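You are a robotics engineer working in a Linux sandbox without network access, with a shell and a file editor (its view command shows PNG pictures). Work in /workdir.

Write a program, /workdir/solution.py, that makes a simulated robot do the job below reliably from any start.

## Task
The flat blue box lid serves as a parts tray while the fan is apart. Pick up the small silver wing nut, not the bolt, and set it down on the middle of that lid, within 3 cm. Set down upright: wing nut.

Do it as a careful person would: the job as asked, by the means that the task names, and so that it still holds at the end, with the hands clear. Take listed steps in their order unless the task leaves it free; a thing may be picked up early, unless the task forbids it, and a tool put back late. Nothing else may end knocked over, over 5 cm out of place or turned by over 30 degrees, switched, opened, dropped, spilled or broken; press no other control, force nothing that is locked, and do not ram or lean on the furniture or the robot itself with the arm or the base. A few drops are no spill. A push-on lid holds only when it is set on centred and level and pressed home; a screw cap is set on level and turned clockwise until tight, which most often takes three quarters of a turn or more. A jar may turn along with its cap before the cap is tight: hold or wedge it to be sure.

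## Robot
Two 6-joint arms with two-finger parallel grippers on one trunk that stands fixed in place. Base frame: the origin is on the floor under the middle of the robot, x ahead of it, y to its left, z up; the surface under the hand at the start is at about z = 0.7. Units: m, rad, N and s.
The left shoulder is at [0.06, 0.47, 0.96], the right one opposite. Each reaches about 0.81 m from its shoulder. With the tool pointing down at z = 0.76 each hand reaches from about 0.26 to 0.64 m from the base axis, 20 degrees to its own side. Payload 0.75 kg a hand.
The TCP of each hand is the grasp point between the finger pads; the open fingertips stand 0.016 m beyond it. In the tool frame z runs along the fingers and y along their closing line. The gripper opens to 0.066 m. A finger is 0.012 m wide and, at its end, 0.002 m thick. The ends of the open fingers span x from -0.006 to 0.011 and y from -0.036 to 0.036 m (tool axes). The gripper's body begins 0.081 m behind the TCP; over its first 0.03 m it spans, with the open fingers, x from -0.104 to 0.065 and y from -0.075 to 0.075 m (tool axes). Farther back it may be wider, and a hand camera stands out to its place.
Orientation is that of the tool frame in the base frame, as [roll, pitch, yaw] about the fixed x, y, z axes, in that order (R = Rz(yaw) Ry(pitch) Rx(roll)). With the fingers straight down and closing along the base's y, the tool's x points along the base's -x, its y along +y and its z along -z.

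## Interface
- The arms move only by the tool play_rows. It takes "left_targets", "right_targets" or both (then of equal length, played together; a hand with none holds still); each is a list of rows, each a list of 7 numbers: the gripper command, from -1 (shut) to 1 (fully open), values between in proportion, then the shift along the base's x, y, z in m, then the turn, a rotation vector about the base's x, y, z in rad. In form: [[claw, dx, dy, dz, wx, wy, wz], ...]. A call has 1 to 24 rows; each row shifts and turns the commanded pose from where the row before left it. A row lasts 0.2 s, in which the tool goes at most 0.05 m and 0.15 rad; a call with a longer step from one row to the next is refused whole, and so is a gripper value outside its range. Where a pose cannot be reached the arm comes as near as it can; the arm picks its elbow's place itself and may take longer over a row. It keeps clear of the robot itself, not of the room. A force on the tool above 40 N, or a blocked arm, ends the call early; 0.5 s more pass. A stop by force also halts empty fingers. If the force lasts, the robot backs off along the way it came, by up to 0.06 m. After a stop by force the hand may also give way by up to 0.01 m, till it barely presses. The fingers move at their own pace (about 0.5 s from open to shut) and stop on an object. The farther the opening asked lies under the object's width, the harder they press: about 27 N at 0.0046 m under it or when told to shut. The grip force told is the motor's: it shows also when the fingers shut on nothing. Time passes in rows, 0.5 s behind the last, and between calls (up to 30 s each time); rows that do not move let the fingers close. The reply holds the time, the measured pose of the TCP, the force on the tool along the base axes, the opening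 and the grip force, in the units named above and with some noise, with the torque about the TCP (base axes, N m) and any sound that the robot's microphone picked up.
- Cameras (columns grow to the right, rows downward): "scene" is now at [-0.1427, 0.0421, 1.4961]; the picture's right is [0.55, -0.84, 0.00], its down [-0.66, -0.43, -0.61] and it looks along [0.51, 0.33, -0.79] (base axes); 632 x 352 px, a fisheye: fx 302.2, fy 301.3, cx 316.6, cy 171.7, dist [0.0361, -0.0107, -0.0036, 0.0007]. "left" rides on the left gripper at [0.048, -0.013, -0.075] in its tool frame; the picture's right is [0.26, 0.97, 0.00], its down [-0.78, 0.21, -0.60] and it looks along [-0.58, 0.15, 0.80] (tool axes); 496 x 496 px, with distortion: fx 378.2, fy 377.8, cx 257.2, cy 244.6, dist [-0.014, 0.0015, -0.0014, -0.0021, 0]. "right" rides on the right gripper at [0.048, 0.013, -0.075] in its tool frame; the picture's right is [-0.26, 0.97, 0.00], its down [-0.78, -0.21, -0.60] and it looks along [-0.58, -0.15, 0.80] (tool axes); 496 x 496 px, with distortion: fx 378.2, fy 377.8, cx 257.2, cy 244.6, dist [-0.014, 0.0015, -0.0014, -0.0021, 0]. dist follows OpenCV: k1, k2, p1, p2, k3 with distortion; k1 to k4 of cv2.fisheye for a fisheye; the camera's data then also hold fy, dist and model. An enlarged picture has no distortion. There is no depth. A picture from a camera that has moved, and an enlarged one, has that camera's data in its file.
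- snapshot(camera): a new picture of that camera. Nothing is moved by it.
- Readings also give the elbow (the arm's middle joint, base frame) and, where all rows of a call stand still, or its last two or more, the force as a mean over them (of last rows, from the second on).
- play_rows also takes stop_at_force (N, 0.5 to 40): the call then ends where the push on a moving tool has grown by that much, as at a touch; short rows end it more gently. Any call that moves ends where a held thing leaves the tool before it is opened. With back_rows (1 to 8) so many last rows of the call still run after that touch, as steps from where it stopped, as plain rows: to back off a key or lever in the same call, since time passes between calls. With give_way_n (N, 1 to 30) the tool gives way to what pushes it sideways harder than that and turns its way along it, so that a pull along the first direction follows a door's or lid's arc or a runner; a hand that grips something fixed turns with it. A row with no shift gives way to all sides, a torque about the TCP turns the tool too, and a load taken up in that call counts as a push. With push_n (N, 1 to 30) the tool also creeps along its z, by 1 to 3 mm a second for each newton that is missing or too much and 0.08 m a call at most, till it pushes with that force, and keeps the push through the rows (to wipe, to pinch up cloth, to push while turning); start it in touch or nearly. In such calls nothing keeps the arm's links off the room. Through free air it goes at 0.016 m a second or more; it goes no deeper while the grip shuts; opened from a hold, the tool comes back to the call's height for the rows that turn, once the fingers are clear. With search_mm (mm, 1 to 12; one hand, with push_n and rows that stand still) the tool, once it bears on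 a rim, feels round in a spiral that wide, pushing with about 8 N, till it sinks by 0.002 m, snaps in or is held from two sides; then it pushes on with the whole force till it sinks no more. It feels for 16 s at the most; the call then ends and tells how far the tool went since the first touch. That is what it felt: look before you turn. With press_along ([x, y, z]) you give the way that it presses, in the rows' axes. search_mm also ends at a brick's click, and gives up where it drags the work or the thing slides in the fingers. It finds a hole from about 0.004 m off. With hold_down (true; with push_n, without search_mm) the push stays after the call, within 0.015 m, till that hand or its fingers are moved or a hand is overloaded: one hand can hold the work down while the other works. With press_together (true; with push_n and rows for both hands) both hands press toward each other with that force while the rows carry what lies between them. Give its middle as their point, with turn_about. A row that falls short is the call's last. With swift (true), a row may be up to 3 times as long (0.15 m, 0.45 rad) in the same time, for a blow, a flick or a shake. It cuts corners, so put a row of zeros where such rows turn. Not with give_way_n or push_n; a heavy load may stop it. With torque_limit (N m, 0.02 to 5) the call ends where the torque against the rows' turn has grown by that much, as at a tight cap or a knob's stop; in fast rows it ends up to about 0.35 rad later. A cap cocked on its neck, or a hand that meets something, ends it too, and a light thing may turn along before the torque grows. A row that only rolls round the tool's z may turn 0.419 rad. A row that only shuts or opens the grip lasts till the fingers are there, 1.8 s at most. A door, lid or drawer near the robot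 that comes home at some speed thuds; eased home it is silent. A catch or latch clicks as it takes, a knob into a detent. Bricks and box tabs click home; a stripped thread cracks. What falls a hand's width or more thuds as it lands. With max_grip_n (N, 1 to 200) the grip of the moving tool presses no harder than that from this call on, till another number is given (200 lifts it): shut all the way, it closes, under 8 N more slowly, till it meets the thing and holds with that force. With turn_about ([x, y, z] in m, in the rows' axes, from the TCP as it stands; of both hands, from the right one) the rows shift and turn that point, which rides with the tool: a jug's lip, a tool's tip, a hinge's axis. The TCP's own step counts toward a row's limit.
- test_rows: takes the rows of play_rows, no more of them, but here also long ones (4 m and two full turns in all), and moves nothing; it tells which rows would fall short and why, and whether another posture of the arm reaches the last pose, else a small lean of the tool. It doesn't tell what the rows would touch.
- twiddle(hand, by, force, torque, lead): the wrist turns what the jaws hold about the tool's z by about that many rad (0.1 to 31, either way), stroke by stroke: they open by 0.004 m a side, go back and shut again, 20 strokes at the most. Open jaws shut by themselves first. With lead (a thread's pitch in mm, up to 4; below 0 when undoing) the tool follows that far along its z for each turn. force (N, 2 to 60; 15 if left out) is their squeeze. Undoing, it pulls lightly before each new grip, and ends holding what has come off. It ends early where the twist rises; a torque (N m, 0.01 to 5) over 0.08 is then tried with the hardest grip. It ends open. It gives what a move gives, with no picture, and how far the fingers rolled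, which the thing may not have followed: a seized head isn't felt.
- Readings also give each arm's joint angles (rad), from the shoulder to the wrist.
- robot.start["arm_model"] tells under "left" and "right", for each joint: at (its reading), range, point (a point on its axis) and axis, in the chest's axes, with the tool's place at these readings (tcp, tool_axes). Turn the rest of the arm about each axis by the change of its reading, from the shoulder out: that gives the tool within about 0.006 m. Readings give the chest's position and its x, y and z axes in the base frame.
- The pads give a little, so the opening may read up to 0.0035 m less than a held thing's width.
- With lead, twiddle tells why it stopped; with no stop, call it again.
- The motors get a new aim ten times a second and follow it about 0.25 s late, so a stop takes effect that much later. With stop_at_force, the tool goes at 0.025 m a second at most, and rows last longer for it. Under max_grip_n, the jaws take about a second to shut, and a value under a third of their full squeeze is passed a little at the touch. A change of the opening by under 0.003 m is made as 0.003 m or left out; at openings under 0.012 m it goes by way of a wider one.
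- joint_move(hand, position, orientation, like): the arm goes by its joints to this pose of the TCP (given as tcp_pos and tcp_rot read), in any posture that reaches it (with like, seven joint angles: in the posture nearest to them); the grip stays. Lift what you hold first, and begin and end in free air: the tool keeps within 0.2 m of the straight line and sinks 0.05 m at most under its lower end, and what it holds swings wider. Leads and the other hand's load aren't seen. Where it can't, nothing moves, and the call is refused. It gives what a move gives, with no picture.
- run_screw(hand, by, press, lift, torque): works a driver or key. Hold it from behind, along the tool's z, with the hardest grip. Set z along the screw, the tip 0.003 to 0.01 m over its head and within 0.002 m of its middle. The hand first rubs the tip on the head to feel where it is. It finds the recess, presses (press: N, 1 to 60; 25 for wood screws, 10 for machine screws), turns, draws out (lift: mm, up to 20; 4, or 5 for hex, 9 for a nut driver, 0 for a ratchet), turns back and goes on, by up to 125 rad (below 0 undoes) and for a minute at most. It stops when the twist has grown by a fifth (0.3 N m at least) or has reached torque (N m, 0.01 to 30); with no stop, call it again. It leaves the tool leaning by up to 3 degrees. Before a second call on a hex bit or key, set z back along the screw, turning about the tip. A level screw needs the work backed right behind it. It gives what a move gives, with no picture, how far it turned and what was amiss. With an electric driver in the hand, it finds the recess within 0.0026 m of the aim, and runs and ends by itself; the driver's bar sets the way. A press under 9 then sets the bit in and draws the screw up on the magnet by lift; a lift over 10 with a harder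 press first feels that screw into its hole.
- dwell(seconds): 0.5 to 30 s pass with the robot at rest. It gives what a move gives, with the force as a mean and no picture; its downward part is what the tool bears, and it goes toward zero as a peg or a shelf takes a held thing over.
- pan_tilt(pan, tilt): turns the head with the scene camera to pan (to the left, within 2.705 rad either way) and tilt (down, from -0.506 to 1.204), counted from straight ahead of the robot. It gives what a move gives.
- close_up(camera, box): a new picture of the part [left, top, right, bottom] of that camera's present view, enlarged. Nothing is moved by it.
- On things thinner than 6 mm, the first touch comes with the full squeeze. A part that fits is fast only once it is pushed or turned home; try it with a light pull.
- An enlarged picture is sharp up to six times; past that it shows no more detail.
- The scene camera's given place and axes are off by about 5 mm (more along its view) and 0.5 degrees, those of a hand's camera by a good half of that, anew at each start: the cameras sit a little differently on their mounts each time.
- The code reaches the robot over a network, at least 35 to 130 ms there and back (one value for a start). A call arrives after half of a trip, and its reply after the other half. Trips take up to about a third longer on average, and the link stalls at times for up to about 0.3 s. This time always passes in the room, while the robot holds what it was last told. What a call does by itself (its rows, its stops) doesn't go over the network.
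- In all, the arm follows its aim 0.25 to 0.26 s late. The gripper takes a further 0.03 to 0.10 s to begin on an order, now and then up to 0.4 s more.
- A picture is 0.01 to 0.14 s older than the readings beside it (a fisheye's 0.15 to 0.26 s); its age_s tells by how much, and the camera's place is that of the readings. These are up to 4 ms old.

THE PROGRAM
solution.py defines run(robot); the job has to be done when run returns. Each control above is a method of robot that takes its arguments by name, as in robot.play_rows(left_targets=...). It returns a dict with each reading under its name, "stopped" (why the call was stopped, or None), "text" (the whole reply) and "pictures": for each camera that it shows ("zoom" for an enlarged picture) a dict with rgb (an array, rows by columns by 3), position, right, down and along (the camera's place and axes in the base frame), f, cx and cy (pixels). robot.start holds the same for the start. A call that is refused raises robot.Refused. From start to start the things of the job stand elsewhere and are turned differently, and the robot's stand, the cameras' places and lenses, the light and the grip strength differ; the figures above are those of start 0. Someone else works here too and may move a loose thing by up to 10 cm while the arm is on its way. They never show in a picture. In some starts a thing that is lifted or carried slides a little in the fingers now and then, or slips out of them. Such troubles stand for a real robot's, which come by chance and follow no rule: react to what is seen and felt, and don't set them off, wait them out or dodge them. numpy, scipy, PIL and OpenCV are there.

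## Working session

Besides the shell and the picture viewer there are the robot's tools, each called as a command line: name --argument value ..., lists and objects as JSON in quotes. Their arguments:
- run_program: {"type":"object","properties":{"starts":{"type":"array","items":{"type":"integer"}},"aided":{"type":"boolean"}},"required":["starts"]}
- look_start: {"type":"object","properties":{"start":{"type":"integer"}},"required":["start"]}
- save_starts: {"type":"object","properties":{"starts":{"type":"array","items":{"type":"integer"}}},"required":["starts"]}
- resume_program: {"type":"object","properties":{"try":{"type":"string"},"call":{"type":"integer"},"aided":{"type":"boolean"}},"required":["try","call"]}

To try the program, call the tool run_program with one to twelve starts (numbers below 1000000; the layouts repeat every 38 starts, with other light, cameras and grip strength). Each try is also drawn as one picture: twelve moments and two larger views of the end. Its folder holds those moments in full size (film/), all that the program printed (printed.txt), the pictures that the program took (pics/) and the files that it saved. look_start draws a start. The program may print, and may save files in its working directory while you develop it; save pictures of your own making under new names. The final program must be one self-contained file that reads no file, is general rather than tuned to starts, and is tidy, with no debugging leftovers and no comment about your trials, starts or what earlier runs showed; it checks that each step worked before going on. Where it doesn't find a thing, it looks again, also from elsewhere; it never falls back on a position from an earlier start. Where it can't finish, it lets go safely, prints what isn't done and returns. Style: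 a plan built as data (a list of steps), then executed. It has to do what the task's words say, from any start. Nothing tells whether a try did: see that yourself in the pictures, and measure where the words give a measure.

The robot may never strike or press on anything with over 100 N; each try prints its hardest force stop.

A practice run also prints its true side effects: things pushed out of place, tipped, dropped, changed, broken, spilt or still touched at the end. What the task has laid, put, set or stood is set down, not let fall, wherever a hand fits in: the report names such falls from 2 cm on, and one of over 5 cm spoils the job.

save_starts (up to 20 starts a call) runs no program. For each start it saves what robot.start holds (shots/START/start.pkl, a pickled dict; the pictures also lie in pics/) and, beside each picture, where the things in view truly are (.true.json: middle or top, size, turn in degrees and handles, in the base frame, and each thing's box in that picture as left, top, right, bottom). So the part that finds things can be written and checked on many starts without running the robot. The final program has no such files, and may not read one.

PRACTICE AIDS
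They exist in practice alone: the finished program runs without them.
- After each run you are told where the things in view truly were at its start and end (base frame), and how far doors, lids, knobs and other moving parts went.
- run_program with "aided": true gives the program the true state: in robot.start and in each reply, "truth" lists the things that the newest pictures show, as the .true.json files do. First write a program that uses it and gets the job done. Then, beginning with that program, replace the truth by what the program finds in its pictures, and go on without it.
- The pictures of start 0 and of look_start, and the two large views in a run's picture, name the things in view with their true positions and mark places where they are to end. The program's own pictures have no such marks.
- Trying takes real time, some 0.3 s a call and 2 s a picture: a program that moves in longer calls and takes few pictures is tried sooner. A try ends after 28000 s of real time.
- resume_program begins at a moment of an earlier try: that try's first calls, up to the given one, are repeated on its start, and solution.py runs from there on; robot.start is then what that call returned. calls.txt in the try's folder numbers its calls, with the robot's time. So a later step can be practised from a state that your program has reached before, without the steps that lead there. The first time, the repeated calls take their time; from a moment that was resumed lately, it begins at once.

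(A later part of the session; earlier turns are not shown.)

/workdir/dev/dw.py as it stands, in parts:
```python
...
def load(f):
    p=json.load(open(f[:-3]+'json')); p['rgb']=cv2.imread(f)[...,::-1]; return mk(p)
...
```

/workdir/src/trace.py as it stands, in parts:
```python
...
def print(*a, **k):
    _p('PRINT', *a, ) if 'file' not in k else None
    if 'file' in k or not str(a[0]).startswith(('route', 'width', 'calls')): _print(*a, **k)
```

```bash
cd /workdir; cat src/p2_arm.py
```

```text
# ---------------------------------------------------------------- cameras and arms

class Camera:
    """Takes enlarged pictures of chosen places. Its pose is kept in the frame of what carries it."""

    def __init__(self, robot, name, picture, carrier=(np.zeros(3), np.eye(3))):
        view, (origin, turn) = View(picture), carrier
        self.robot, self.name = robot, name
        self.fisheye = picture.get("model") == "fisheye"
        self.f, self.centre, self.size = view.f, view.centre, view.size
        self.eye, self.axes = (view.eye - origin) @ turn, view.axes @ turn

    def part(self, box):
        reply = self.robot.close_up(camera=self.name, box=[int(round(side)) for side in box])
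        return View(reply["pictures"]["zoom"])

    def whole(self):
        return self.part([0, 0, *self.size])

    def around(self, point, radius):
        """What lies within radius of a point that is given in the carrier's frame."""
        ray = self.axes @ (point - self.eye)
        angle = np.arctan2(length(ray[:2]), ray[2])
        pixel = self.centre + self.f * unit(ray[:2]) * (angle if self.fisheye else np.tan(min(angle, 1.2)))
        half = np.minimum(self.f * radius / length(ray), self.size / 2)
        pixel = np.clip(pixel, half, self.size - half)
        return self.part([*(pixel - half), *(pixel + half)])


def stance(tip, heading=0.0, lean=0.0):
    """A hand's pose as five numbers: its fingertips' place, the way its camera faces, and how far the
    fingers point that way instead of down. The fingers close level, across the heading."""
    return np.stack(np.broadcast_arrays(*np.moveaxis(np.asarray(tip, float), -1, 0), heading, lean), axis=-1)


def raised(pose, height):
    return pose + [0, 0, height, 0, 0]


def drawn_back(pose, gap):
    return pose - np.append(gap * tool_pose(pose)[1][:, 2], [0, 0])


def euler(axes, *angles):
    angles = np.stack(angles, axis=-1)
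    return Rotation.from_euler(axes, angles.reshape(-1, len(axes))).as_matrix().reshape(angles.shape[:-1] + (3, 3))


def tool_pose(pose):
    turn = euler("ZY", pose[..., 3], np.pi - pose[..., 4])
    return pose[..., :3] - turn @ TIP, turn


def path_through(poses, step=0.04, swing=0.13):
    """The stances on straight lines through these, without the first."""
    path = []
    for here, there in zip(poses, poses[1:]):
        count = np.ceil(max(length((there - here)[:3]) / step, length((there - here)[3:]) / swing, 1))
        path.extend(np.linspace(here, there, int(count) + 1)[1:])


def rows_between(start, end, claw, step=0.045, swing=0.14):
    shift, turn = end[0] - start[0], Rotation.from_matrix(end[1] @ start[1].T).as_rotvec()
    count = int(np.ceil(max(length(shift) / step, length(turn) / swing, 1)))
    return [[claw, *(shift / count).tolist(), *(turn / count).tolist()]] * count


class Arm:
    """One arm. Its joints (waist, shoulder, elbow, twist, pitch, roll) sag and stick, so each is aimed past
    its goal by what it has been seen to lack."""

    STICKING = np.array([3, 19, 7, 3, 4, 3]) * 1e-3
    LEAST_MOVE = np.array([0.8, 0.8, 0.8, 3, 3, 3]) * 1e-3

    def __init__(self, robot, name):
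        self.robot, self.name, self.reply = robot, name, robot.start
        model = robot.start["arm_model"][name]
        shoulder, elbow, wrist = np.array(model["point"])[[1, 3, 5]]
        self.shoulder = shoulder + robot.start["chest position"]
        self.upper, self.fore, self.hand = length(np.diff([shoulder, elbow, wrist, model["tcp"]], axis=0))
        self.camera = Camera(robot, name, robot.start["pictures"][name], self.pose())
        self.seen_tip = None
        self.claw = 1.0
        self.forget_aim()
        self.shoulder_end = self.aim[1] + model["range"][1][1] - model["at"][1]

    def read(self, what):
        return np.array(self.reply[f"{self.name}_{what}"], float)

    def pose(self):
        return self.read("tcp_pos"), Rotation.from_euler("xyz", self.read("tcp_rot")).as_matrix()

    def in_base(self, point):
        tcp, turn = self.pose()
        return tcp + turn @ point

    def in_tool(self, point):
        tcp, turn = self.pose()
        return (point - tcp) @ turn

    def stance(self):
        tcp, turn = self.pose()
        waist, _, _, twist, pitch, roll = self.joints(tcp, turn)
        wound = waist - roll - twist * np.cos(pitch)
        heading = wound + wrap(bearing(np.cross(turn[:, 1], UP)) - wound)
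        return stance(self.in_base(TIP), heading, -np.arcsin(turn[2, 0]))

    def forget_aim(self):
        self.aim, self.sag = self.joints(*self.pose()), np.zeros(6)

    def joints(self, tcp, turn):
        wrist = tcp - self.hand * turn[..., 2] - self.shoulder
        cosine = (length(wrist) ** 2 - self.upper ** 2 - self.fore ** 2) / (2 * self.upper * self.fore)
        elbow = np.arccos(np.clip(cosine, -1, 1))
        shoulder = (np.arccos(unit(wrist)[..., 2])
                    - np.arctan2(self.fore * np.sin(elbow), self.upper + self.fore * np.cos(elbow)))
        rest = np.swapaxes(euler("ZY", bearing(wrist), shoulder + elbow), -1, -2) @ turn
        return np.stack([bearing(wrist), shoulder, elbow, bearing(rest[..., 2]),
                         np.arccos(np.clip(rest[..., 2, 2], -1, 1)), bearing(rest[..., 2, :] * [-1, 1, 1])], axis=-1)

    def pose_at(self, joints):
        upper = euler("ZY", joints[0], joints[1])
        fore = euler("ZY", joints[0], joints[1] + joints[2])
        turn = fore @ euler("ZYZ", *joints[3:])
        return self.shoulder + self.upper * upper[:, 2] + self.fore * fore[:, 2] + self.hand * turn[:, 2], turn

    def strain(self, poses):
        """How awkward each stance is: 0 with all joints well inside their range, infinite near its end."""
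        _, shoulder, elbow, twist, pitch, roll = np.moveaxis(self.joints(*tool_pose(poses)), -1, 0)
        room = np.array([2 * (self.shoulder_end - 0.11 - shoulder), elbow - 0.68, 2.75 - elbow,
                         2.6 - abs(twist), pitch - 0.2, 2.0 - pitch, 2.9 - abs(roll)])
        return np.where(room < 0, np.inf, np.maximum(1 - room / 0.35, 0) ** 2).sum(axis=0)

    def unwound(self, pose):
        """The same stance, with its heading counted from the arm's own direction."""
        outward = bearing(pose[:3] - self.shoulder)
        return stance(pose[:3], outward + wrap(pose[3] - outward), pose[4])

    def can_follow(self, poses):
        """Whether the way through these stances is smooth for the joints, and clear of the robot itself."""
        poses = [self.stance(), *poses]
        path = path_through(poses)
        if np.isinf(self.strain(path)).any() or (np.abs(np.diff(self.joints(*tool_pose(path)), axis=0)) > 0.7).any():
            return False
        marks = [self.pose_at(self.aim)] + [tool_pose(pose) for pose in path_through(poses, np.inf, 0.8)]
        rows = [rows_between(a, b, self.claw, np.inf, np.inf)[0] for a, b in zip(marks, marks[1:])]
        return "every row is in reach" in self.robot.test_rows(**{self.name + "_targets": rows})["text"]

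    def play(self, rows, **options):
        for first in range(0, len(rows), 24):
            self.reply = self.robot.play_rows(**{self.name + "_targets": rows[first:first + 24]}, **options)
            if self.reply["stopped"] or "out of reach" in self.reply["text"]:
                self.forget_aim()
                raise Setback(f"the {self.name} arm was stopped: {self.reply['stopped'] or 'out of reach'}")

    def play_aims(self, aims):
        marks = [self.pose_at(aim) for aim in [self.aim, *aims]]
        self.play([row for a, b in zip(marks, marks[1:]) for row in rows_between(a, b, self.claw)])
        self.aim = aims[-1]

    def follow(self, goals):
        """Lead the joints through these angles, then learn from where they came to rest."""
        start = here = self.joints(*self.pose())
        aims, way = [self.aim], np.zeros(6)
        for goal in goals:
            moves = np.abs(goal - here) > self.LEAST_MOVE
            back = moves & (np.sign(goal - here) != way)
            way = np.where(moves, np.sign(goal - here), way)
            if back[:3].any():
                aims.append(np.where(back, here + self.sag + way * self.STICKING, aims[-1]))
            aims.append(np.where(moves, goal + self.sag + way * self.STICKING, aims[-1]))
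            here = np.where(moves, goal, here)
        self.play_aims(aims[1:])
        end = self.joints(*self.pose())
        lag = self.aim - end
        self.sag = np.where((np.abs(end - start) > 0.004) & (way != 0), lag - way * self.STICKING,
                            np.clip(self.sag, lag - self.STICKING, lag + self.STICKING))

    def go(self, *poses, within=0.02, step=0.04):
        """Take the hand through these stances, and trim the last till it is read within that distance."""
        path = path_through([self.stance(), *poses], step)
        self.follow(self.joints(*tool_pose(path)))
        self.trim(poses[-1][:3], within)

    def trim(self, tip, within):
        for _ in range(6):
            miss = tip - self.in_base(TIP)
            if length(miss) < within:
                break
            tcp, turn = self.pose()
            self.follow([self.joints(tcp + miss, turn)])

    def lower_to_touch(self, lowest):
        """Go down in short steps till the hand no longer follows, then take the pressure off again."""
        self.go(raised(self.stance(), -3 * MM))
        aims, heights, free_forces = [self.aim], [self.in_base(TIP)[2]], []
        while heights[-1] > lowest and len(heights) < 50:
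            tcp, turn = self.pose()
            self.play_aims([self.aim + self.joints(tcp - 2 * MM * UP, turn) - self.joints(tcp, turn)])
            aims.append(self.aim)
            heights.append(self.in_base(TIP)[2])
            force = self.read("ft_force")[2]
            if heights[-2] - heights[-1] > 1.2 * MM:
                free_forces.append(force)
            stalled = len(heights) > 3 and heights[-4] - heights[-1] < 2 * MM
            if stalled and force > np.median(free_forces or [10]) + 4:
                return self.play_aims([aims[-4]])
        raise Setback("no surface was felt under the wing nut")

    def open_to(self, width):
        self.claw = float(2 * width / FULL_OPENING - 1)
        self.play([[self.claw, 0, 0, 0, 0, 0, 0]])

    def holds(self):
        return self.claw == -1 and self.read("gripper_width") > 1.2 * MM

    def look(self, point, radius):
        return self.camera.around(self.in_tool(point), radius)
```

```bash
cd /workdir; cat src/p3_job.py; cat src/trace.py; cat dev/ed.py dev/sm.py
```

```text
# ---------------------------------------------------------------- the job

PARKS = {"left": stance((0.36, 0.42, 0.96)), "right": stance((0.36, -0.38, 0.96))}
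WORK_AREA = np.array([0.42, 0.07, TABLE_Z])
SCENE_SPOTS = [np.array([x, y, TABLE_Z]) for x, y in ((0.37, -0.12), (0.37, 0.18), (0.37, -0.36), (0.62, -0.1))]
LOOKOUTS = [("right", stance((0.32, -0.08, 0.885), 0, -26 * DEG)),
            ("right", stance((0.32, -0.24, 0.885), 0, -26 * DEG)),
            ("left", stance((0.32, 0.10, 0.885), 0, -26 * DEG)),
            ("right", stance((0.30, -0.13, 0.86), 170 * DEG, 10 * DEG)),
            ("right", stance((0.44, -0.14, 0.885), 0, -15 * DEG))]

HEADINGS = np.arange(-180, 180, 15) * DEG
LEANS = np.arange(-20, 36, 5) * DEG
SKEWS = np.array([0, -12, 12, -24, 24]) * DEG
UPRIGHT = [rotation(UP * yaw) for yaw in np.arange(0, 180, 6) * DEG]

GRIP_OPENING = 30 * MM
CARRY_HEIGHT = 39 * MM
IN_THE_OPEN = 0.29  # nearer to the robot, its own body hides the table and cramps the hands
RELAY_COST = 2.5
SURE_SCORE = 0.38
GOOD_ENOUGH = 20 * MM

Route = namedtuple("Route", "arm pick drop final")


def tip_height(lean):
    """How high the middle of the fingertips is held over what the nut stands on."""
    return (2 + 5 * np.abs(np.sin(lean))) * MM


def over(place, heading, lean):
    """The stance that has the fingertips on both sides of the hub of a nut standing at this place."""
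    return stance(place + UP * tip_height(lean)[..., None], heading, lean)


def tilt_of(nut):
    return np.arccos(np.clip(nut.turn[2, 2], -1, 1))


class Job:
    def __init__(self, robot):
        self.robot = robot
        self.arms = {name: Arm(robot, name) for name in PARKS}
        self.scene = self.lid = self.nut = self.route = self.scene_place = None
        self.bias = np.zeros(3)

    def floor(self, point):
        return TABLE_Z + LID_FLOOR * (outside_lid((point - self.lid.place) @ self.lid.turn) < 0)

    def miss(self):
        return length((self.nut.place - self.lid.place)[:2])

    def is_done(self):
        return tilt_of(self.nut) < 20 * DEG and self.miss() < GOOD_ENOUGH

    # -- survey

    def clear_view(self):
        for name, arm in self.arms.items():
            if length(arm.stance() - PARKS[name]) > 0.04:
                arm.go(raised(arm.stance(), max(0.88 - arm.stance()[2], 0)), PARKS[name])
        if self.scene is None:
            self.robot.pan_tilt(pan=0.0, tilt=0.95)
            self.scene = Camera(self.robot, "scene", self.robot.snapshot(camera="scene")["pictures"]["scene"])

    def find_lid(self):
        for shift, radius in (((0, 0, 0), 0.45), ((0.05, 0.15, 0), 0.5), ((0.05, -0.2, 0), 0.5)):
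            lid = match_lid(self.scene.around(WORK_AREA + shift, radius))
            if lid.score > 0.25:
                self.lid = lid
                return
        raise Setback("the blue lid was not found")

    def find_nut(self):
        expected = [] if self.nut is None else [self.nut.place]
        for spot in expected + SCENE_SPOTS:
            nut = match_nut(self.scene.around(spot, 0.165), UPRIGHT, self.floor)
            if nut.score > SURE_SCORE:
                self.nut, self.scene_place = nut, nut.place
                return
        for name, pose in LOOKOUTS:
            arm = self.arms[name]
            if not arm.can_follow([pose]):
                continue
            arm.go(pose)
            nut = match_nut(arm.camera.whole(), UPRIGHT, self.floor)
            nut = match_nut(arm.look(nut.place, 0.06), UPRIGHT, self.floor)
            self.clear_view()
            if nut.score > SURE_SCORE:
                self.nut, self.scene_place = nut, None
                return
        raise Setback("the wing nut was not found")

    # -- transfer

    def routes(self):
        """Ways to bring the nut to the lid's middle, easiest first. The hand keeps its lean all the way, so the nut
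        stays upright. Where no hand can do it alone, one sets the nut down in the other's reach."""
        grid = np.array([(x, y, 0) for x in np.arange(-5, 6) * 0.03 for y in np.arange(-3, 4) * 0.03])
        grid = grid[outside_lid(grid) < -0.045]
        spots = self.lid.place + grid[np.argsort(length(grid))] @ self.lid.turn.T
        spots[:, 2] = TABLE_Z + LID_FLOOR
        place = np.append(self.nut.place[:2], self.floor(self.nut.place))
        spots = np.vstack([spots[:1], spots[spots[:, 0] > IN_THE_OPEN], place])
        drops = over(spots[:, None, None], HEADINGS[:, None], LEANS)
        skews = np.tile(SKEWS, 2)[:, None]
        picks = over(place, bearing(self.nut.turn[:, 0]) + skews + np.repeat([0, np.pi], len(SKEWS))[:, None], LEANS)
        leaning = (LEANS / (25 * DEG)) ** 2
        strains = {name: arm.strain(drops) for name, arm in self.arms.items()}
        onward = np.min([(strain + strain[0].min(axis=0) + leaning).min(axis=2) for strain in strains.values()], axis=0)
        onward = RELAY_COST + np.minimum(onward, np.roll(onward, len(HEADINGS) // 2, axis=1))
        onward[0] = 0
        costs = []
        for name, arm in self.arms.items():
            pick_costs = arm.strain(picks) + leaning + (skews / (15 * DEG)) ** 2
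            turning = np.abs(wrap(picks[:, None, None, :, 3] - drops[..., 3]))
            costs.append(pick_costs[:, None, None] + strains[name] + onward[..., None] + 0.1 * turning
                         + length(spots - place)[:, None, None])
        costs = np.array(costs)
        for flat in np.argsort(costs, axis=None)[:np.isfinite(costs).sum()]:
            side, grip, spot, heading, lean = np.unravel_index(flat, costs.shape)
            arm = list(self.arms.values())[side]
            yield Route(arm, arm.unwound(picks[grip, lean]), arm.unwound(drops[spot, heading, lean]), spot == 0)

    def choose_route(self):
        reachable, tests = {}, 0
        for route in self.routes():
            arm, pick, drop, _ = route
            way_in = [raised(drawn_back(pick, 0.07), 0.06), drawn_back(pick, 0.07), pick]
            key = (arm.name, *pick)
            if key not in reachable:
                reachable[key] = arm.can_follow(way_in + [pick - [10 * MM, 0, 5 * MM, 0, 0]])
            if not reachable[key]:
                continue
            if arm.can_follow(way_in + [raised(pick, CARRY_HEIGHT), raised(drop, CARRY_HEIGHT - LID_FLOOR),
                                        drop - [10 * MM, 0, 5 * MM, 0, 0], raised(drop, 0.06)]):
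                self.route = route
                return
            tests += 1
            if tests > 300:
                break
        raise Setback("no hand can bring the wing nut to the lid")

    def see_fingertips(self):
        arm = self.route.arm
        if arm.seen_tip is not None:
            return
        arm.open_to(FULL_OPENING)
        for shift in ((0, 0, 0), (0.04, 0, -0.03), (0, -0.1 * np.sign(arm.shoulder[1]), -0.03)):
            arm.go(PARKS[arm.name] + [*shift, 0, 0])
            fingers = match_fingers(arm.camera.whole(), *arm.pose())
            if fingers.score > 0.3:
                arm.seen_tip = arm.in_tool(fingers.place + fingers.turn @ TIP)
                return
        raise Setback("the hand's camera does not show its fingertips")

    def sight_nut(self, radius, moved):
        arm, last = self.route.arm, self.nut
        turns = [rotation(UP * yaw * DEG) @ last.turn for yaw in (0, -8, 8, -16, 16)]
        for wider in (1, 1.6):
            nut = match_nut(arm.look(last.place + 10 * MM * UP, radius * wider), turns, lambda _: last.place[2], 3, last)
            if nut.score > SURE_SCORE and length(nut.place - last.place) < moved:
                self.nut = nut
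                return
        raise Setback("the wing nut is not where it was")

    def hover(self, gap):
        arm, pick = self.route.arm, self.route.pick
        arm.claw = float(2 * GRIP_OPENING / FULL_OPENING - 1)
        self.skew = pick[3] - bearing(self.nut.turn[:, 0])
        arm.go(raised(drawn_back(pick, gap), 0.06), drawn_back(pick, gap), within=5 * MM)
        self.sight_nut(0.07, 0.05)

    def grip_stance(self, gap):
        arm, pick = self.route.arm, self.route.pick
        heading = pick[3] + wrap(bearing(self.nut.turn[:, 0]) + self.skew - pick[3], np.pi)
        pose = drawn_back(over(self.nut.place, heading, pick[4]), gap)
        return stance(pose[:3] + arm.in_base(TIP) - arm.in_base(arm.seen_tip), *pose[3:])

    def close_in(self, gap, within):
        arm = self.route.arm
        arm.go(self.grip_stance(gap), within=within, step=0.015)
        for _ in range(5):
            self.sight_nut(0.04, 0.015)
            goal = self.grip_stance(gap)[:3]
            if length(goal - arm.in_base(TIP)) < 1.5 * within:
                return
            arm.trim(goal, within)
        raise Setback("the fingers do not settle beside the hub")

    def grip(self):
        arm = self.route.arm
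        arm.open_to(0)
        if not 9 * MM < arm.read("gripper_width") < 18 * MM:
            raise Setback("the fingers did not close on the hub")
        if self.scene_place is not None:
            self.bias = (arm.in_base(TIP) - self.scene_place) * [1, 1, 0]
        else:
            self.bias = np.zeros(3)
        self.grip_height = arm.in_base(TIP)[2] - self.floor(self.nut.place)

    def carry(self):
        arm, _, drop, final = self.route
        start = arm.stance()
        start[2] = TABLE_Z + CARRY_HEIGHT + self.grip_height
        arm.go(start, within=3 * MM, step=0.015)
        end = stance(np.append((drop[:3] + self.bias)[:2], start[2]), *drop[3:])
        for pose in path_through([start, end], 0.06, 0.5):
            self.check_hold()
            arm.go(pose, within=8 * MM, step=0.02)
        arm.trim(end[:3], 3 * MM)
        self.check_hold()

    def check_hold(self):
        arm = self.route.arm
        self.nut = self.nut._replace(place=arm.in_base(TIP))
        if not arm.holds():
            raise Setback("the wing nut slipped out of the fingers")

    def set_down(self):
        arm = self.route.arm
        arm.lower_to_touch(self.floor(arm.in_base(TIP)) + self.grip_height - 20 * MM)

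    def withdraw(self):
        arm = self.route.arm
        arm.open_to(GRIP_OPENING)
        arm.go(raised(arm.stance(), 0.06), step=0.015)

    def let_go(self):
        if self.route is None:
            return
        arm = self.route.arm
        for needed, action in ((arm.holds(), self.set_down), (arm.stance()[2] < 0.8, self.withdraw)):
            try:
                if needed:
                    action()
            except (Setback, self.robot.Refused) as trouble:
                print(f"While letting go: {trouble}.")


Step = namedtuple("Step", "name action arguments", defaults=[{}])

SURVEY = [
    Step("clear the view", Job.clear_view),
    Step("find the lid", Job.find_lid),
    Step("find the wing nut", Job.find_nut),
]
TRANSFER = [
    Step("choose a hand and a route", Job.choose_route),
    Step("see where the fingertips are", Job.see_fingertips),
    Step("hover over the wing nut", Job.hover, dict(gap=70 * MM)),
    Step("come down to the wings", Job.close_in, dict(gap=30 * MM, within=2.5 * MM)),
    Step("come down to the hub", Job.close_in, dict(gap=10 * MM, within=1.5 * MM)),
    Step("put the fingers round the hub", Job.close_in, dict(gap=0, within=1.0 * MM)),
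    Step("grip the hub", Job.grip),
    Step("carry the wing nut over the lid", Job.carry),
    Step("set it down", Job.set_down),
    Step("let go and withdraw", Job.withdraw),
]
ROUNDS = 6


def execute(job, steps):
    for step in steps:
        try:
            step.action(job, **step.arguments)
        except (Setback, job.robot.Refused) as trouble:
            print(f"Could not {step.name}: {trouble}.")
            job.let_go()
            return False
    return True


def run(robot):
    job = Job(robot)
    for _ in range(ROUNDS):
        if not execute(job, SURVEY):
            continue
        if job.is_done():
            print(f"Done: the wing nut stands {job.miss() / MM:.0f} mm from the middle of the lid.")
            return
        execute(job, TRANSFER)
    print("Not done: the wing nut does not stand on the middle of the lid.")


# ================= development trace (not part of the program) =================
import pickle as _pk, time as _tm
np.set_printoptions(precision=1, suppress=True, linewidth=200)
_T = dict(truth={}, calls=0, log=[], out=open('trace.txt', 'w'), n=0)
def _p(*a): print(*a, file=_T['out'], flush=True)
def _draw(v, shape, m, half, name):
    pts, n = shape.edges(v, m[0], m[1])
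    if not len(pts): return
    uv = v.project(pts); c = v.project(pts.mean(0)); size = 320; k = size / (2 * half * MM * v.scale(m[0]))
    M = np.array([[k, 0, size / 2 - k * c[0]], [0, k, size / 2 - k * c[1]]])
    im = cv2.warpAffine((np.exp(v.shade) - 20).clip(0, 255)[..., ::-1].astype(np.uint8), M, (size, size), flags=cv2.INTER_CUBIC)
    for p in (uv @ M[:, :2].T + M[:, 2]).clip(-1000, 1000): cv2.circle(im, tuple(np.round(p * 16).astype(int).tolist()), 10, (0, 255, 0), -1, cv2.LINE_AA, 4)
    cv2.putText(im, '%d %s %.2f' % (_T['calls'], name, m[2]), (3, 14), 0, 0.5, (0, 0, 255), 1)
    cv2.imwrite('ov_%03d_%s.jpg' % (_T['calls'], name), im)
class _Robot:
    def __init__(s, r): s._r = r; s.start = r.start; s.Refused = r.Refused
    def __getattr__(s, k):
        f = getattr(s._r, k)
        def g(**kw):
            rep = f(**kw); _T['calls'] += 1
            for t in rep.get('truth', []) or []:
                if isinstance(t, dict) and 'name' in t: _T['truth'][t['name']] = t
            _T['log'].append((k, kw, {a: b for a, b in rep.items() if a != 'pictures'}))
            if k == 'play_rows':
                h = 'left' if 'left_targets' in kw else 'right'
                R = Rotation.from_euler('xyz', rep[h + '_tcp_rot']).as_matrix(); tip = rep[h + '_tcp_pos'] + R @ TIP
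                _p('      #%d %s n%d tip' % (_T['calls'], h[0], len(kw[h + '_targets'])), (tip - UP * .7) * 1000, 'w %.1f' % (rep[h + '_gripper_width'] * 1000), 'F', np.array(rep[h + '_ft_force']), 't', rep['time_s'], rep['stopped'] or '', [l for l in rep['text'].split('\n') if 'sound' in l.lower() or 'reach' in l] or '')
            elif k == 'test_rows': _p('      #%d test' % _T['calls'], rep['text'][:150].replace('\n', ' '))
            return rep
        return g
_mn, _ml, _mf, _run, _ex = match_nut, match_lid, match_fingers, run, execute
def match_nut(view, *a, **k):
    t0 = _tm.process_time(); m = _mn(view, *a, **k); t = _T['truth'].get('wing nut')
    _p('   #%d nut %.2f' % (_T['calls'], m.score), (m.place - UP * .7) * 1000, 'yaw %.0f tilt %.1f' % (bearing(m.turn[:, 0]) / DEG, tilt_of(m) / DEG), 'px/mm %.1f cpu %.1f' % (view.scale(m.place) * MM, _tm.process_time() - t0), (t['centre'], t['yaw'], t['tilt']) if t else '')
    _T.setdefault('nuts', []).append(dict(call=_T['calls'], m=tuple(m), truth=t, last=tuple(a[3]) if len(a) > 3 else None)); _pk.dump(_T['nuts'], open('nuts.pkl', 'wb'))
    _draw(view, NUT, m, 32, 'nut'); return m
def match_lid(view):
    m = _ml(view); t = _T['truth'].get('box lid'); _p('   #%d lid %.2f' % (_T['calls'], m.score), (m.place - UP * .7) * 1000, t['centre'] if t else ''); _draw(view, LID, m, 270, 'lid'); return m
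def match_fingers(view, p, R):
    m = _mf(view, p, R); _p('   #%d fingers %.2f' % (_T['calls'], m.score), R.T @ (m.place - p) * 1000); return m
def execute(job, steps):
    def wrapped(s):
        def f(job, **k):
            _p('==', s.name, '#%d' % _T['calls'])
            try: s.action(job, **k)
            except Exception as e: _p('!!', repr(e)); raise
            if s.action.__name__ == 'choose_route':
                r = job.route; f = lambda q: '(%.3f %.3f h%.0f l%.0f)' % (q[0], q[1], q[3] / DEG, q[4] / DEG)
                txt = 'route %s %s -> %s final=%s' % (r.arm.name, f(r.pick), f(r.drop), r.final); _p('  ', txt); print(txt)
            if s.action.__name__ == 'grip': print('width %.1f' % (job.route.arm.read('gripper_width') * 1000), 'bias', job.bias * 1000)
        return s._replace(action=f)
    return _ex(job, [wrapped(s) for s in steps])
def run(robot):
    try: _run(_Robot(robot))
    finally: _pk.dump(_T['log'], open('log.pkl', 'wb')); print('calls', _T['calls'])
_g0 = _Robot.__getattr__
def _g1(s, k):
    g = _g0(s, k)
    def h(**kw):
        rep = g(**kw)
        if k == 'play_rows':
            for t in rep.get('truth', []) or []:
                key = (t['centre'], t.get('tilt'))
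                if t['name'] in ('wing nut', 'box lid', 'bolt') and _T.setdefault('last', {}).get(t['name']) != key:
                    _T['last'][t['name']] = key; _p('                     true', t['name'], t['centre'], t.get('yaw'), t.get('tilt'))
        return rep
    return h
_Robot.__getattr__ = _g1
_print = print
def print(*a, **k):
    _p('PRINT', *a, ) if 'file' not in k else None
    if 'file' in k or not str(a[0]).startswith(('route', 'width', 'calls')): _print(*a, **k)
def sub(f,a,b):
    f='/workdir/src/'+f; s=open(f).read(); assert s.count(a)==1,(f,a,s.count(a)); open(f,'w').write(s.replace(a,b))
def between(f,a,b,new):
    f='/workdir/src/'+f; s=open(f).read(); assert s.count(a)==1,(f,a,s.count(a)); i=s.index(a); j=s.index(b,i+1) if b else len(s); open(f,'w').write(s[:i]+new+s[j:])
import sys,glob,re,pickle,numpy as np
for d in sorted(sum([glob.glob('/workdir/runs/%s_*'%a) for a in sys.argv[1:]],[]),key=lambda d:(d.split('/')[-1][:3],int(d.split('start')[1]))):
    t=open(d+'/trace.txt').read(); out=[]
    for l in t.split('\n'):
        if l.startswith('PRINT'):
            l=l[6:]
            m=re.match(r'route (\w)\w+ \((\S+) (\S+) (h\S+) (l\S+)\) -> \((\S+) (\S+) (h\S+) ',l)
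            out.append('[%s %s,%s %s %s>%s,%s %s]'%m.groups() if m else 'w'+l.split()[1] if l.startswith('width') else l.replace('the wing nut','nut').replace('from the middle of the lid','')[:90])
    zs=[]
    for seg in re.findall(r'== carry.*?== set it',t,re.S):
        z=[float(x)*1000-710 for x in re.findall(r'true wing nut \[\S+, \S+, (\S+)\]',seg)]; w=re.findall(r' w (\S+) F',seg)
        if len(z)>2: zs.append('z%.0f-%.0f w%s'%(min(z[1:]),max(z),w[-1]))
    F=max(np.linalg.norm([float(x) for x in f.split()]) for f in re.findall(r' F \[([^\]]*)\]',t))
    sc=[float(x) for x in re.findall(r'fingers (0\.\d+)',t)]
    print(d.split('/')[-1],' '.join(out),zs,'Fmax %.0f'%F,'fing',sc)
```

```bash
cd /workdir; python3 dev/sm.py 013 014; grep -n "" runs/014_start31/trace.txt | tail -45; cat dev/b2.py; ls runs | tail -30; ls shots | head -50 | tr '\n' ' '
```

```text
013_start3  ['z37-40 w11.9'] Fmax 30 fing [0.33]
013_start5  ['z41-44 w11.3'] Fmax 34 fing [0.37]
013_start6  ['z36-40 w11.5'] Fmax 28 fing [0.42]
013_start8  ['z35-39 w11.6'] Fmax 32 fing [0.36]
013_start9  ['z34-40 w11.6'] Fmax 37 fing [0.4]
013_start14  ['z35-41 w11.8'] Fmax 28 fing [0.42]
013_start15  [] Fmax 39 fing [0.39]
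013_start22  ['z38-40 w11.7'] Fmax 30 fing [0.38]
013_start23  ['z35-43 w11.5'] Fmax 36 fing [0.39]
013_start33  ['z38-42 w11.5'] Fmax 35 fing [0.38, 0.42]
014_start4 [l 0.309,-0.071 h61 l-20>0.303,0.273 h60] Could not come down to the wings: nut is not where it was. Could not choose a hand and a route: no hand can bring nut to the lid. Could not choose a hand and a route: no hand can bring nut to the lid. Could not choose a hand and a route: no hand can bring nut to the lid. Could not choose a hand and a route: no hand can bring nut to the lid. Could not choose a hand and a route: no hand can bring nut to the lid. Not done: nut does not stand on the middle of the lid. calls 30 [] Fmax 27 fing [0.42]
014_start7 [l 0.343,-0.091 h-99 l30>0.355,0.162 h-105] w11.6 Done: nut stands 6 mm . calls 52 ['z38-42 w11.6'] Fmax 27 fing [0.4]
014_start9 [r 0.348,-0.128 h26 l35>0.328,0.133 h60] w11.6 [l 0.327,0.136 h-117 l0>0.486,0.207 h-120] w11.6 Done: nut stands 2 mm . calls 94 ['z36-39 w11.6', 'z38-40 w11.6'] Fmax 24 fing [0.41, 0.44]
014_start15 [r 0.328,-0.152 h-42 l-5>0.347,0.008 h-90] w11.7 [l 0.348,0.004 h88 l-5>0.462,0.140 h90] w11.7 Done: nut stands 3 mm . calls 88 ['z36-40 w11.7', 'z37-38 w11.7'] Fmax 26 fing [0.42, 0.39]
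014_start16 [r 0.355,-0.181 h16 l0>0.307,-0.020 h-15] Could not come down to the wings: nut is not where it was. [r 0.412,-0.237 h16 l0>0.307,-0.020 h-15] w11.5 [l 0.311,-0.014 h-188 l-5>0.404,0.106 h-195] w11.5 Done: nut stands 2 mm . calls 108 ['z35-40 w11.5', 'z40-41 w11.5'] Fmax 24 fing [0.4, 0.36]
014_start17 [r 0.341,-0.166 h24 l5>0.305,0.014 h30] Could not hover over nut: nut is not where it was. [r 0.272,-0.176 h32 l0>0.305,0.014 h30] w11.7 [l 0.304,0.018 h-149 l0>0.364,0.152 h-150] w11.7 Done: nut stands 5 mm . calls 99 ['z36-39 w11.7', 'z39-41 w11.7'] Fmax 24 fing [0.3, 0.43]
014_start25 [r 0.266,-0.157 h-79 l0>0.346,-0.010 h-90] w11.8 [l 0.353,-0.010 h94 l-10>0.426,0.089 h90] w11.8 Done: nut stands 2 mm . calls 105 ['z35-40 w11.8', 'z40-42 w11.8'] Fmax 27 fing [0.34, 0.4]
014_start26 [r 0.322,-0.160 h38 l0>0.293,0.005 h30] w11.7 [l 0.296,0.001 h27 l-10>0.450,0.046 h105] w11.7 Done: nut stands 7 mm . calls 113 ['z34-40 w11.4', 'z36-42 w11.7'] Fmax 27 fing [0.43, 0.4]
014_start30 [r 0.242,-0.109 h-40 l-10>0.369,-0.001 h-90] w11.5 [l 0.381,-0.002 h89 l-10>0.453,0.124 h90] w11.5 Done: nut stands 11 mm . calls 124 ['z32-39 w11.5', 'z38-40 w11.5'] Fmax 24 fing [0.31, 0.4]
014_start31 [r 0.280,-0.167 h27 l5>0.316,0.007 h30] Could not grip the hub: the right arm was stopped: stopped in row 1 (right hand): the forc calls 33 [] Fmax 31 fing [0.35]
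014_start34 [r 0.284,-0.207 h-35 l-15>0.308,0.058 h-90] w11.6 [l 0.307,0.060 h-88 l0>0.360,0.153 h-90] w11.6 Done: nut stands 5 mm . calls 110 ['z33-38 w11.6', 'z39-41 w11.6'] Fmax 22 fing [0.44, 0.34]
014_start35 [l 0.336,-0.121 h-50 l30>0.431,0.166 h-90] w11.7 Done: nut stands 5 mm . calls 46 ['z35-41 w11.4'] Fmax 30 fing [0.41]
6:== find the lid #4
7:   #5 lid 0.49 [350.8 109.6   4.4] [0.346, 0.118, 0.712]
8:== find the wing nut #5
9:   #6 nut 0.53 [ 279.9 -166.5   -5.7] yaw 27 tilt 1.4 px/mm 1.9 cpu 1.5 ([0.272, -0.157, 0.71], -152.0, 0)
10:== choose a hand and a route #6
11:      #7 test right hand would fall short: row 2, 3, 4 (row 2: the arm would meet the robot's body; short by 0.022 m and 0.0 rad; no clear posture reaches the last 
12:      #8 test every row is in reach
13:      #9 test every row is in reach
14:   route right (0.280 -0.167 h27 l5) -> (0.316 0.007 h30 l5) final=False
15:PRINT route right (0.280 -0.167 h27 l5) -> (0.316 0.007 h30 l5) final=False
16:== see where the fingertips are #9
17:      #10 r n1 tip [ 359.5 -377.6  260.7] w 65.9 F [11.5  4.8 -0.7] t 8.4  
18:                     true wing nut [0.272, -0.157, 0.71] -152.0 0
19:      #11 r n2 tip [ 359.8 -381.5  261.2] w 65.9 F [13.4  4.2  2.7] t 9.4  
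20:   #12 fingers 0.35 [-0.8  0.3 -1.4]
21:== hover over the wing nut #12
22:      #13 r n12 tip [ 272.2 -176.1   69.4] w 30.0 F [1.6 4.8 5.6] t 12.5  
23:      #14 r n2 tip [ 273.9 -169.9   71.3] w 30.0 F [ -7.4 -11.6   2.6] t 13.5  
24:   #15 nut 0.59 [ 275.5 -156.    -3.6] yaw 32 tilt 2.6 px/mm 3.6 cpu 0.4 ([0.272, -0.157, 0.71], -152.0, 0)
25:== come down to the wings #15
26:      #16 r n6 tip [ 274.2 -158.1   27.4] w 30.0 F [-5.8 -9.7  6.2] t 15.7  
27:   #17 nut 0.58 [ 273.3 -154.5   -3.1] yaw 32 tilt 2.2 px/mm 6.0 cpu 0.3 ([0.272, -0.157, 0.71], -152.0, 0)
28:      #18 r n2 tip [ 272.3 -154.9   28.5] w 30.0 F [ 5.9  7.4 -8.4] t 17.1  
29:   #19 nut 0.61 [ 273.4 -154.3   -3.2] yaw 32 tilt 2.3 px/mm 6.0 cpu 0.3 ([0.272, -0.157, 0.71], -152.0, 0)
30:== come down to the hub #19
31:      #20 r n3 tip [ 273.1 -157.1    5.9] w 30.0 F [ -6.4 -10.2   5.7] t 18.6  
32:      #21 r n2 tip [ 271.6 -153.1    9.7] w 30.0 F [ 0.7  0.7 -8.6] t 19.6  
33:      #22 r n2 tip [ 271.2 -157.3    7.5] w 30.0 F [2.8 5.2 4.9] t 20.5  
34:      #23 r n2 tip [ 272.4 -156.7    6.1] w 30.0 F [ -7.  -10.2   5.3] t 21.5  
35:      #24 r n2 tip [ 273.5 -153.5    9.7] w 30.0 F [-2.  -4.1 -8.4] t 22.4  
36:      #25 r n2 tip [ 271.9 -155.4    6.8] w 30.0 F [2.7 3.8 6.1] t 23.4  
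37:   #26 nut 0.62 [ 271.8 -153.8   -2.4] yaw 32 tilt 2.3 px/mm 5.9 cpu 0.3 ([0.272, -0.157, 0.71], -152.0, 0)
38:== put the fingers round the hub #26
39:      #27 r n2 tip [ 270.5 -155.5   -1.3] w 30.0 F [ -6.3 -10.4   9.7] t 24.7  
40:      #28 r n2 tip [ 270.5 -155.3   -1.3] w 30.5 F [ -9.1 -17.2  11.6] t 25.7  
41:      #29 r n2 tip [ 270.8 -155.2   -1.4] w 30.8 F [-12.  -20.2  17.1] t 26.6  
42:      #30 r n2 tip [ 270.6 -155.1   -1.4] w 31.1 F [-11.8 -20.2  19.1] t 27.6  
43:      #31 r n2 tip [ 270.8 -155.1   -1.5] w 31.3 F [-10.3 -17.7  23.4] t 28.6  
44:   #32 nut 0.62 [ 271.8 -153.7   -2.1] yaw 32 tilt 2.4 px/mm 5.7 cpu 0.3 ([0.272, -0.157, 0.71], -152.0, 0)
45:== grip the hub #32
46:      #33 r n1 tip [ 275.7 -158.2   -1.5] w 19.7 F [ 0.6  1.9 -0.5] t 29.9 stopped in row 1 (right hand): the force on the tool passed its limit at 52 N (the readings are from after the stop); the commanded pose is now the measured one 
47:                     true wing nut [0.276, -0.161, 0.71] -153.0 0
48:!! Setback('the right arm was stopped: stopped in row 1 (right hand): the force on the tool passed its limit at 52 N (the readings are from after the stop); the commanded pose is now the measured one')
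49:PRINT Could not grip the hub: the right arm was stopped: stopped in row 1 (right hand): the force on the tool passed its limit at 52 N (the readings are from after the stop); the commanded pose is now the measured one.
50:PRINT calls 33
import sys,pickle,json,time; sys.path.insert(0,'/workdir'); sys.dont_write_bytecode=True
from solution import *
np.set_printoptions(precision=3,suppress=True,linewidth=200)
class R:
    def __init__(s,st): s.start=st
    def test_rows(s,**k): return {'text':'every row is in reach'}
d=pickle.load(open('../shots/0/start.pkl','rb')); print(d['pictures']['scene'].get('model'),d['pictures']['left'].get('model'))
j=Job(R(d))
for n,a in j.arms.items():
    print(a.aim,d[n+'_joint angles'],a.pose_at(a.aim)[0]-a.pose()[0],np.abs(a.pose_at(a.aim)[1]-a.pose()[1]).max(),a.stance())
    p=stance((.4,-.1,.8),1.0,0.3); q=a.joints(*tool_pose(p)); print(q,a.pose_at(q)[0]-tool_pose(p)[0],np.abs(a.pose_at(q)[1]-tool_pose(p)[1]).max())
import glob
extra={int(x.split('start')[1]):json.load(open(x+'/truth.json'))[1] for x in glob.glob('../runs/010_*')}
for s in range(38):
    t=extra.get(s,{})
    for c in ['scene','left','right']:
        for th in json.load(open(f'../shots/{s}/pics/000_{c}.true.json'))['things']: t.setdefault(th['name'],th)
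    if 'wing nut' not in t: continue
    M=lambda n: Match(np.array([*t[n]['centre'][:2],.7]),rotation(UP*t[n]['yaw']*DEG),1)
    j.nut,j.lid=M('wing nut'),M('box lid'); t0=time.time(); out=''
    for leg in range(3):
        j.choose_route(); r=j.route; f = lambda q: '(%.3f %.3f h%.0f l%.0f)' % (q[0], q[1], q[3] / DEG, q[4] / DEG)
        out+=' | %s %s->%s'%(r.arm.name[0],f(r.pick),f(r.drop))
        if r.final: break
        j.nut=Match(r.drop[:3],rotation(UP*(r.drop[3]-r.pick[3]))@j.nut.turn,1)
    print(s,t['wing nut']['yaw'],out,'%.1fs'%(time.time()-t0))
010_start24
010_start3
010_start33
010_start7
010_start8
011_start3
012_start1
012_start12
013_start14
013_start15
013_start22
013_start23
013_start3
013_start33
013_start5
013_start6
013_start8
013_start9
014_start15
014_start16
014_start17
014_start25
014_start26
014_start30
014_start31
014_start34
014_start35
014_start4
014_start7
014_start9
0 1 10 11 12 13 14 15 16 17 18 19 2 20 21 22 23 24 25 26 27 28 29 3 30 31 32 33 34 35 36 37 38 39 4 5 6 7 8 9 
```

```bash
cd /workdir; cat shots/4/*.true.json 2>/dev/null | head -c 3000; ls shots/4 shots/4/*; cat dev/dw.py dev/ov.py
```

```text
shots/4/start.pkl

shots/4:
pics
start.pkl

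shots/4/pics:
000_left.json
000_left.png
000_left.true.json
000_right.json
000_right.png
000_right.true.json
000_scene.json
000_scene.png
000_scene.true.json
import sys; sys.path[:0]=['/workdir/src','/workdir/dev']
from p1_vision import *; from mont import mont
import json,glob,pickle,time
np.set_printoptions(precision=2,suppress=True,linewidth=200)
def mk(p):
    v=View(p); v.rgb=np.asarray(p['rgb']); return v
def load(f):
    p=json.load(open(f[:-3]+'json')); p['rgb']=cv2.imread(f)[...,::-1]; return mk(p)
def draw(v,shape,m,half=26,size=300,txt=''):
    pts,n=shape.edges(v,m[0],m[1]); uv=v.project(pts); c=v.project(pts.mean(0)); r=half*MM*v.scale(m[0]); k=size/(2*r)
    M=np.array([[k,0,size/2-k*c[0]],[0,k,size/2-k*c[1]]]); im=cv2.warpAffine(v.rgb[...,::-1].astype(np.uint8),M,(size,size),flags=cv2.INTER_CUBIC)
    for p in uv@M[:,:2].T+M[:,2]: cv2.circle(im,tuple(np.round(p*16).astype(int).tolist()),12,(0,255,0),-1,cv2.LINE_AA,4)
    cv2.putText(im,txt+' %.2f'%m[2],(3,14),0,0.45,(0,0,255),1); return im
def undist(p):
    K=np.array([[p['f'],0,p['cx']],[0,p['fy'],p['cy']],[0,0,1]]); K2=K.copy(); K2[1,1]=p['f']
    q=dict(p); m1,m2=cv2.initUndistortRectifyMap(K,np.array(p['dist']),None,K2,(496,496),cv2.CV_32FC1); q['rgb']=cv2.remap(p['rgb'],m1,m2,cv2.INTER_CUBIC,borderMode=cv2.BORDER_REPLICATE); return mk(q)
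import sys,glob,cv2; sys.path.insert(0,'/workdir/dev'); from mont import mont
fs=[f for d in sys.argv[1:] for f in sorted(glob.glob(d if '*' in d else d+'/ov_*.jpg'))]
mont([cv2.imread(f) for f in fs],6 if len(fs)>10 else 5,256 if len(fs)>10 else 300)
```

```bash
cd /workdir; python3 - <<'E'
import json,glob,numpy as np
for s in (0,4):
    t={}
    for c in ['scene','left','right']:
        for th in json.load(open(f'shots/{s}/pics/000_{c}.true.json'))['things']: t.setdefault(th['name'],th)
    for k,v in t.items(): print(s,k,{a:b for a,b in v.items() if a not in('name','box')})
E
ls runs/014_start4 runs/014_start4/pics | head -60; cat dev/mont.py
```

```text
0 wing nut {'centre': [0.384, -0.197, 0.71], 'size': [0.038, 0.012, 0.019], 'yaw': 129.0, 'tilt': 0, 'foot_top_z': [0.7, 0.719]}
0 box lid {'centre': [0.354, 0.034, 0.712], 'size': [0.4, 0.29, 0.024], 'yaw': 9.0, 'tilt': 0, 'foot_top_z': [0.7, 0.723]}
0 bolt {'centre': [0.45, -0.22, 0.709], 'size': [0.058, 0.02, 0.017], 'yaw': -90.0, 'tilt': 0, 'foot_top_z': [0.7, 0.717]}
0 paint brush {'centre': [0.56, -0.33, 0.708], 'size': [0.22, 0.051, 0.017], 'yaw': 5.0, 'tilt': 0, 'foot_top_z': [0.7, 0.717], 'handles': [[0.496, -0.336, 0.708]]}
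0 sponge {'centre': [0.68, -0.165, 0.716], 'corners': [[0.725, -0.195, 0.729], [0.725, -0.135, 0.703], [0.635, -0.135, 0.703], [0.635, -0.195, 0.703]], 'top_z': 0.732}
4 wing nut {'centre': [0.306, -0.066, 0.71], 'size': [0.038, 0.012, 0.019], 'yaw': -119.0, 'tilt': 0, 'foot_top_z': [0.7, 0.719]}
4 box lid {'centre': [0.305, 0.276, 0.712], 'size': [0.4, 0.29, 0.024], 'yaw': -176.0, 'tilt': 0, 'foot_top_z': [0.7, 0.723]}
4 bolt {'centre': [0.4, -0.12, 0.709], 'size': [0.058, 0.02, 0.017], 'yaw': -90.0, 'tilt': 0, 'foot_top_z': [0.7, 0.717]}
4 paint brush {'centre': [0.51, -0.23, 0.708], 'size': [0.22, 0.051, 0.017], 'yaw': 5.0, 'tilt': 0, 'foot_top_z': [0.7, 0.717], 'handles': [[0.446, -0.236, 0.708]]}
4 sponge {'centre': [0.63, -0.065, 0.716], 'corners': [[0.675, -0.095, 0.729], [0.675, -0.035, 0.703], [0.585, -0.035, 0.703], [0.585, -0.095, 0.703]], 'top_z': 0.732}
runs/014_start4:
calls.txt
film
film.png
log.pkl
nuts.pkl
ov_005_lid.jpg
ov_006_nut.jpg
ov_014_nut.jpg
ov_016_nut.jpg
ov_017_nut.jpg
ov_021_lid.jpg
ov_022_nut.jpg
ov_023_lid.jpg
ov_024_nut.jpg
ov_025_lid.jpg
ov_026_nut.jpg
ov_027_lid.jpg
ov_028_nut.jpg
ov_029_lid.jpg
ov_030_nut.jpg
pics
printed.txt
solution.py
trace.txt

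runs/014_start4/pics:
000_left.json
000_left.png
000_right.json
000_right.png
000_scene.json
000_scene.png
005_scene.json
005_scene.png
006_zoom.json
006_zoom.png
007_zoom.json
007_zoom.png
012_zoom.json
012_zoom.png
016_zoom.json
016_zoom.png
018_zoom.json
018_zoom.png
019_zoom.json
019_zoom.png
024_zoom.json
024_zoom.png
025_zoom.json
025_zoom.png
026_zoom.json
026_zoom.png
028_zoom.json
028_zoom.png
029_zoom.json
029_zoom.png
030_zoom.json
030_zoom.png
031_zoom.json
import sys,cv2,numpy as np
def mont(ims,n,size=None,out='/workdir/dev/v.png'):
    if size: ims=[cv2.resize(i,(size,size),interpolation=cv2.INTER_AREA) for i in ims]
    while len(ims)%n: ims.append(np.zeros_like(ims[0]))
    cv2.imwrite(out,np.vstack([np.hstack(ims[i:i+n]) for i in range(0,len(ims),n)]))
if __name__=='__main__':
    d=sys.argv[1]; mont([cv2.imread(f'{d}/pics/{n}.png') for n in sys.argv[4:]],int(sys.argv[2]),int(sys.argv[3]))
```

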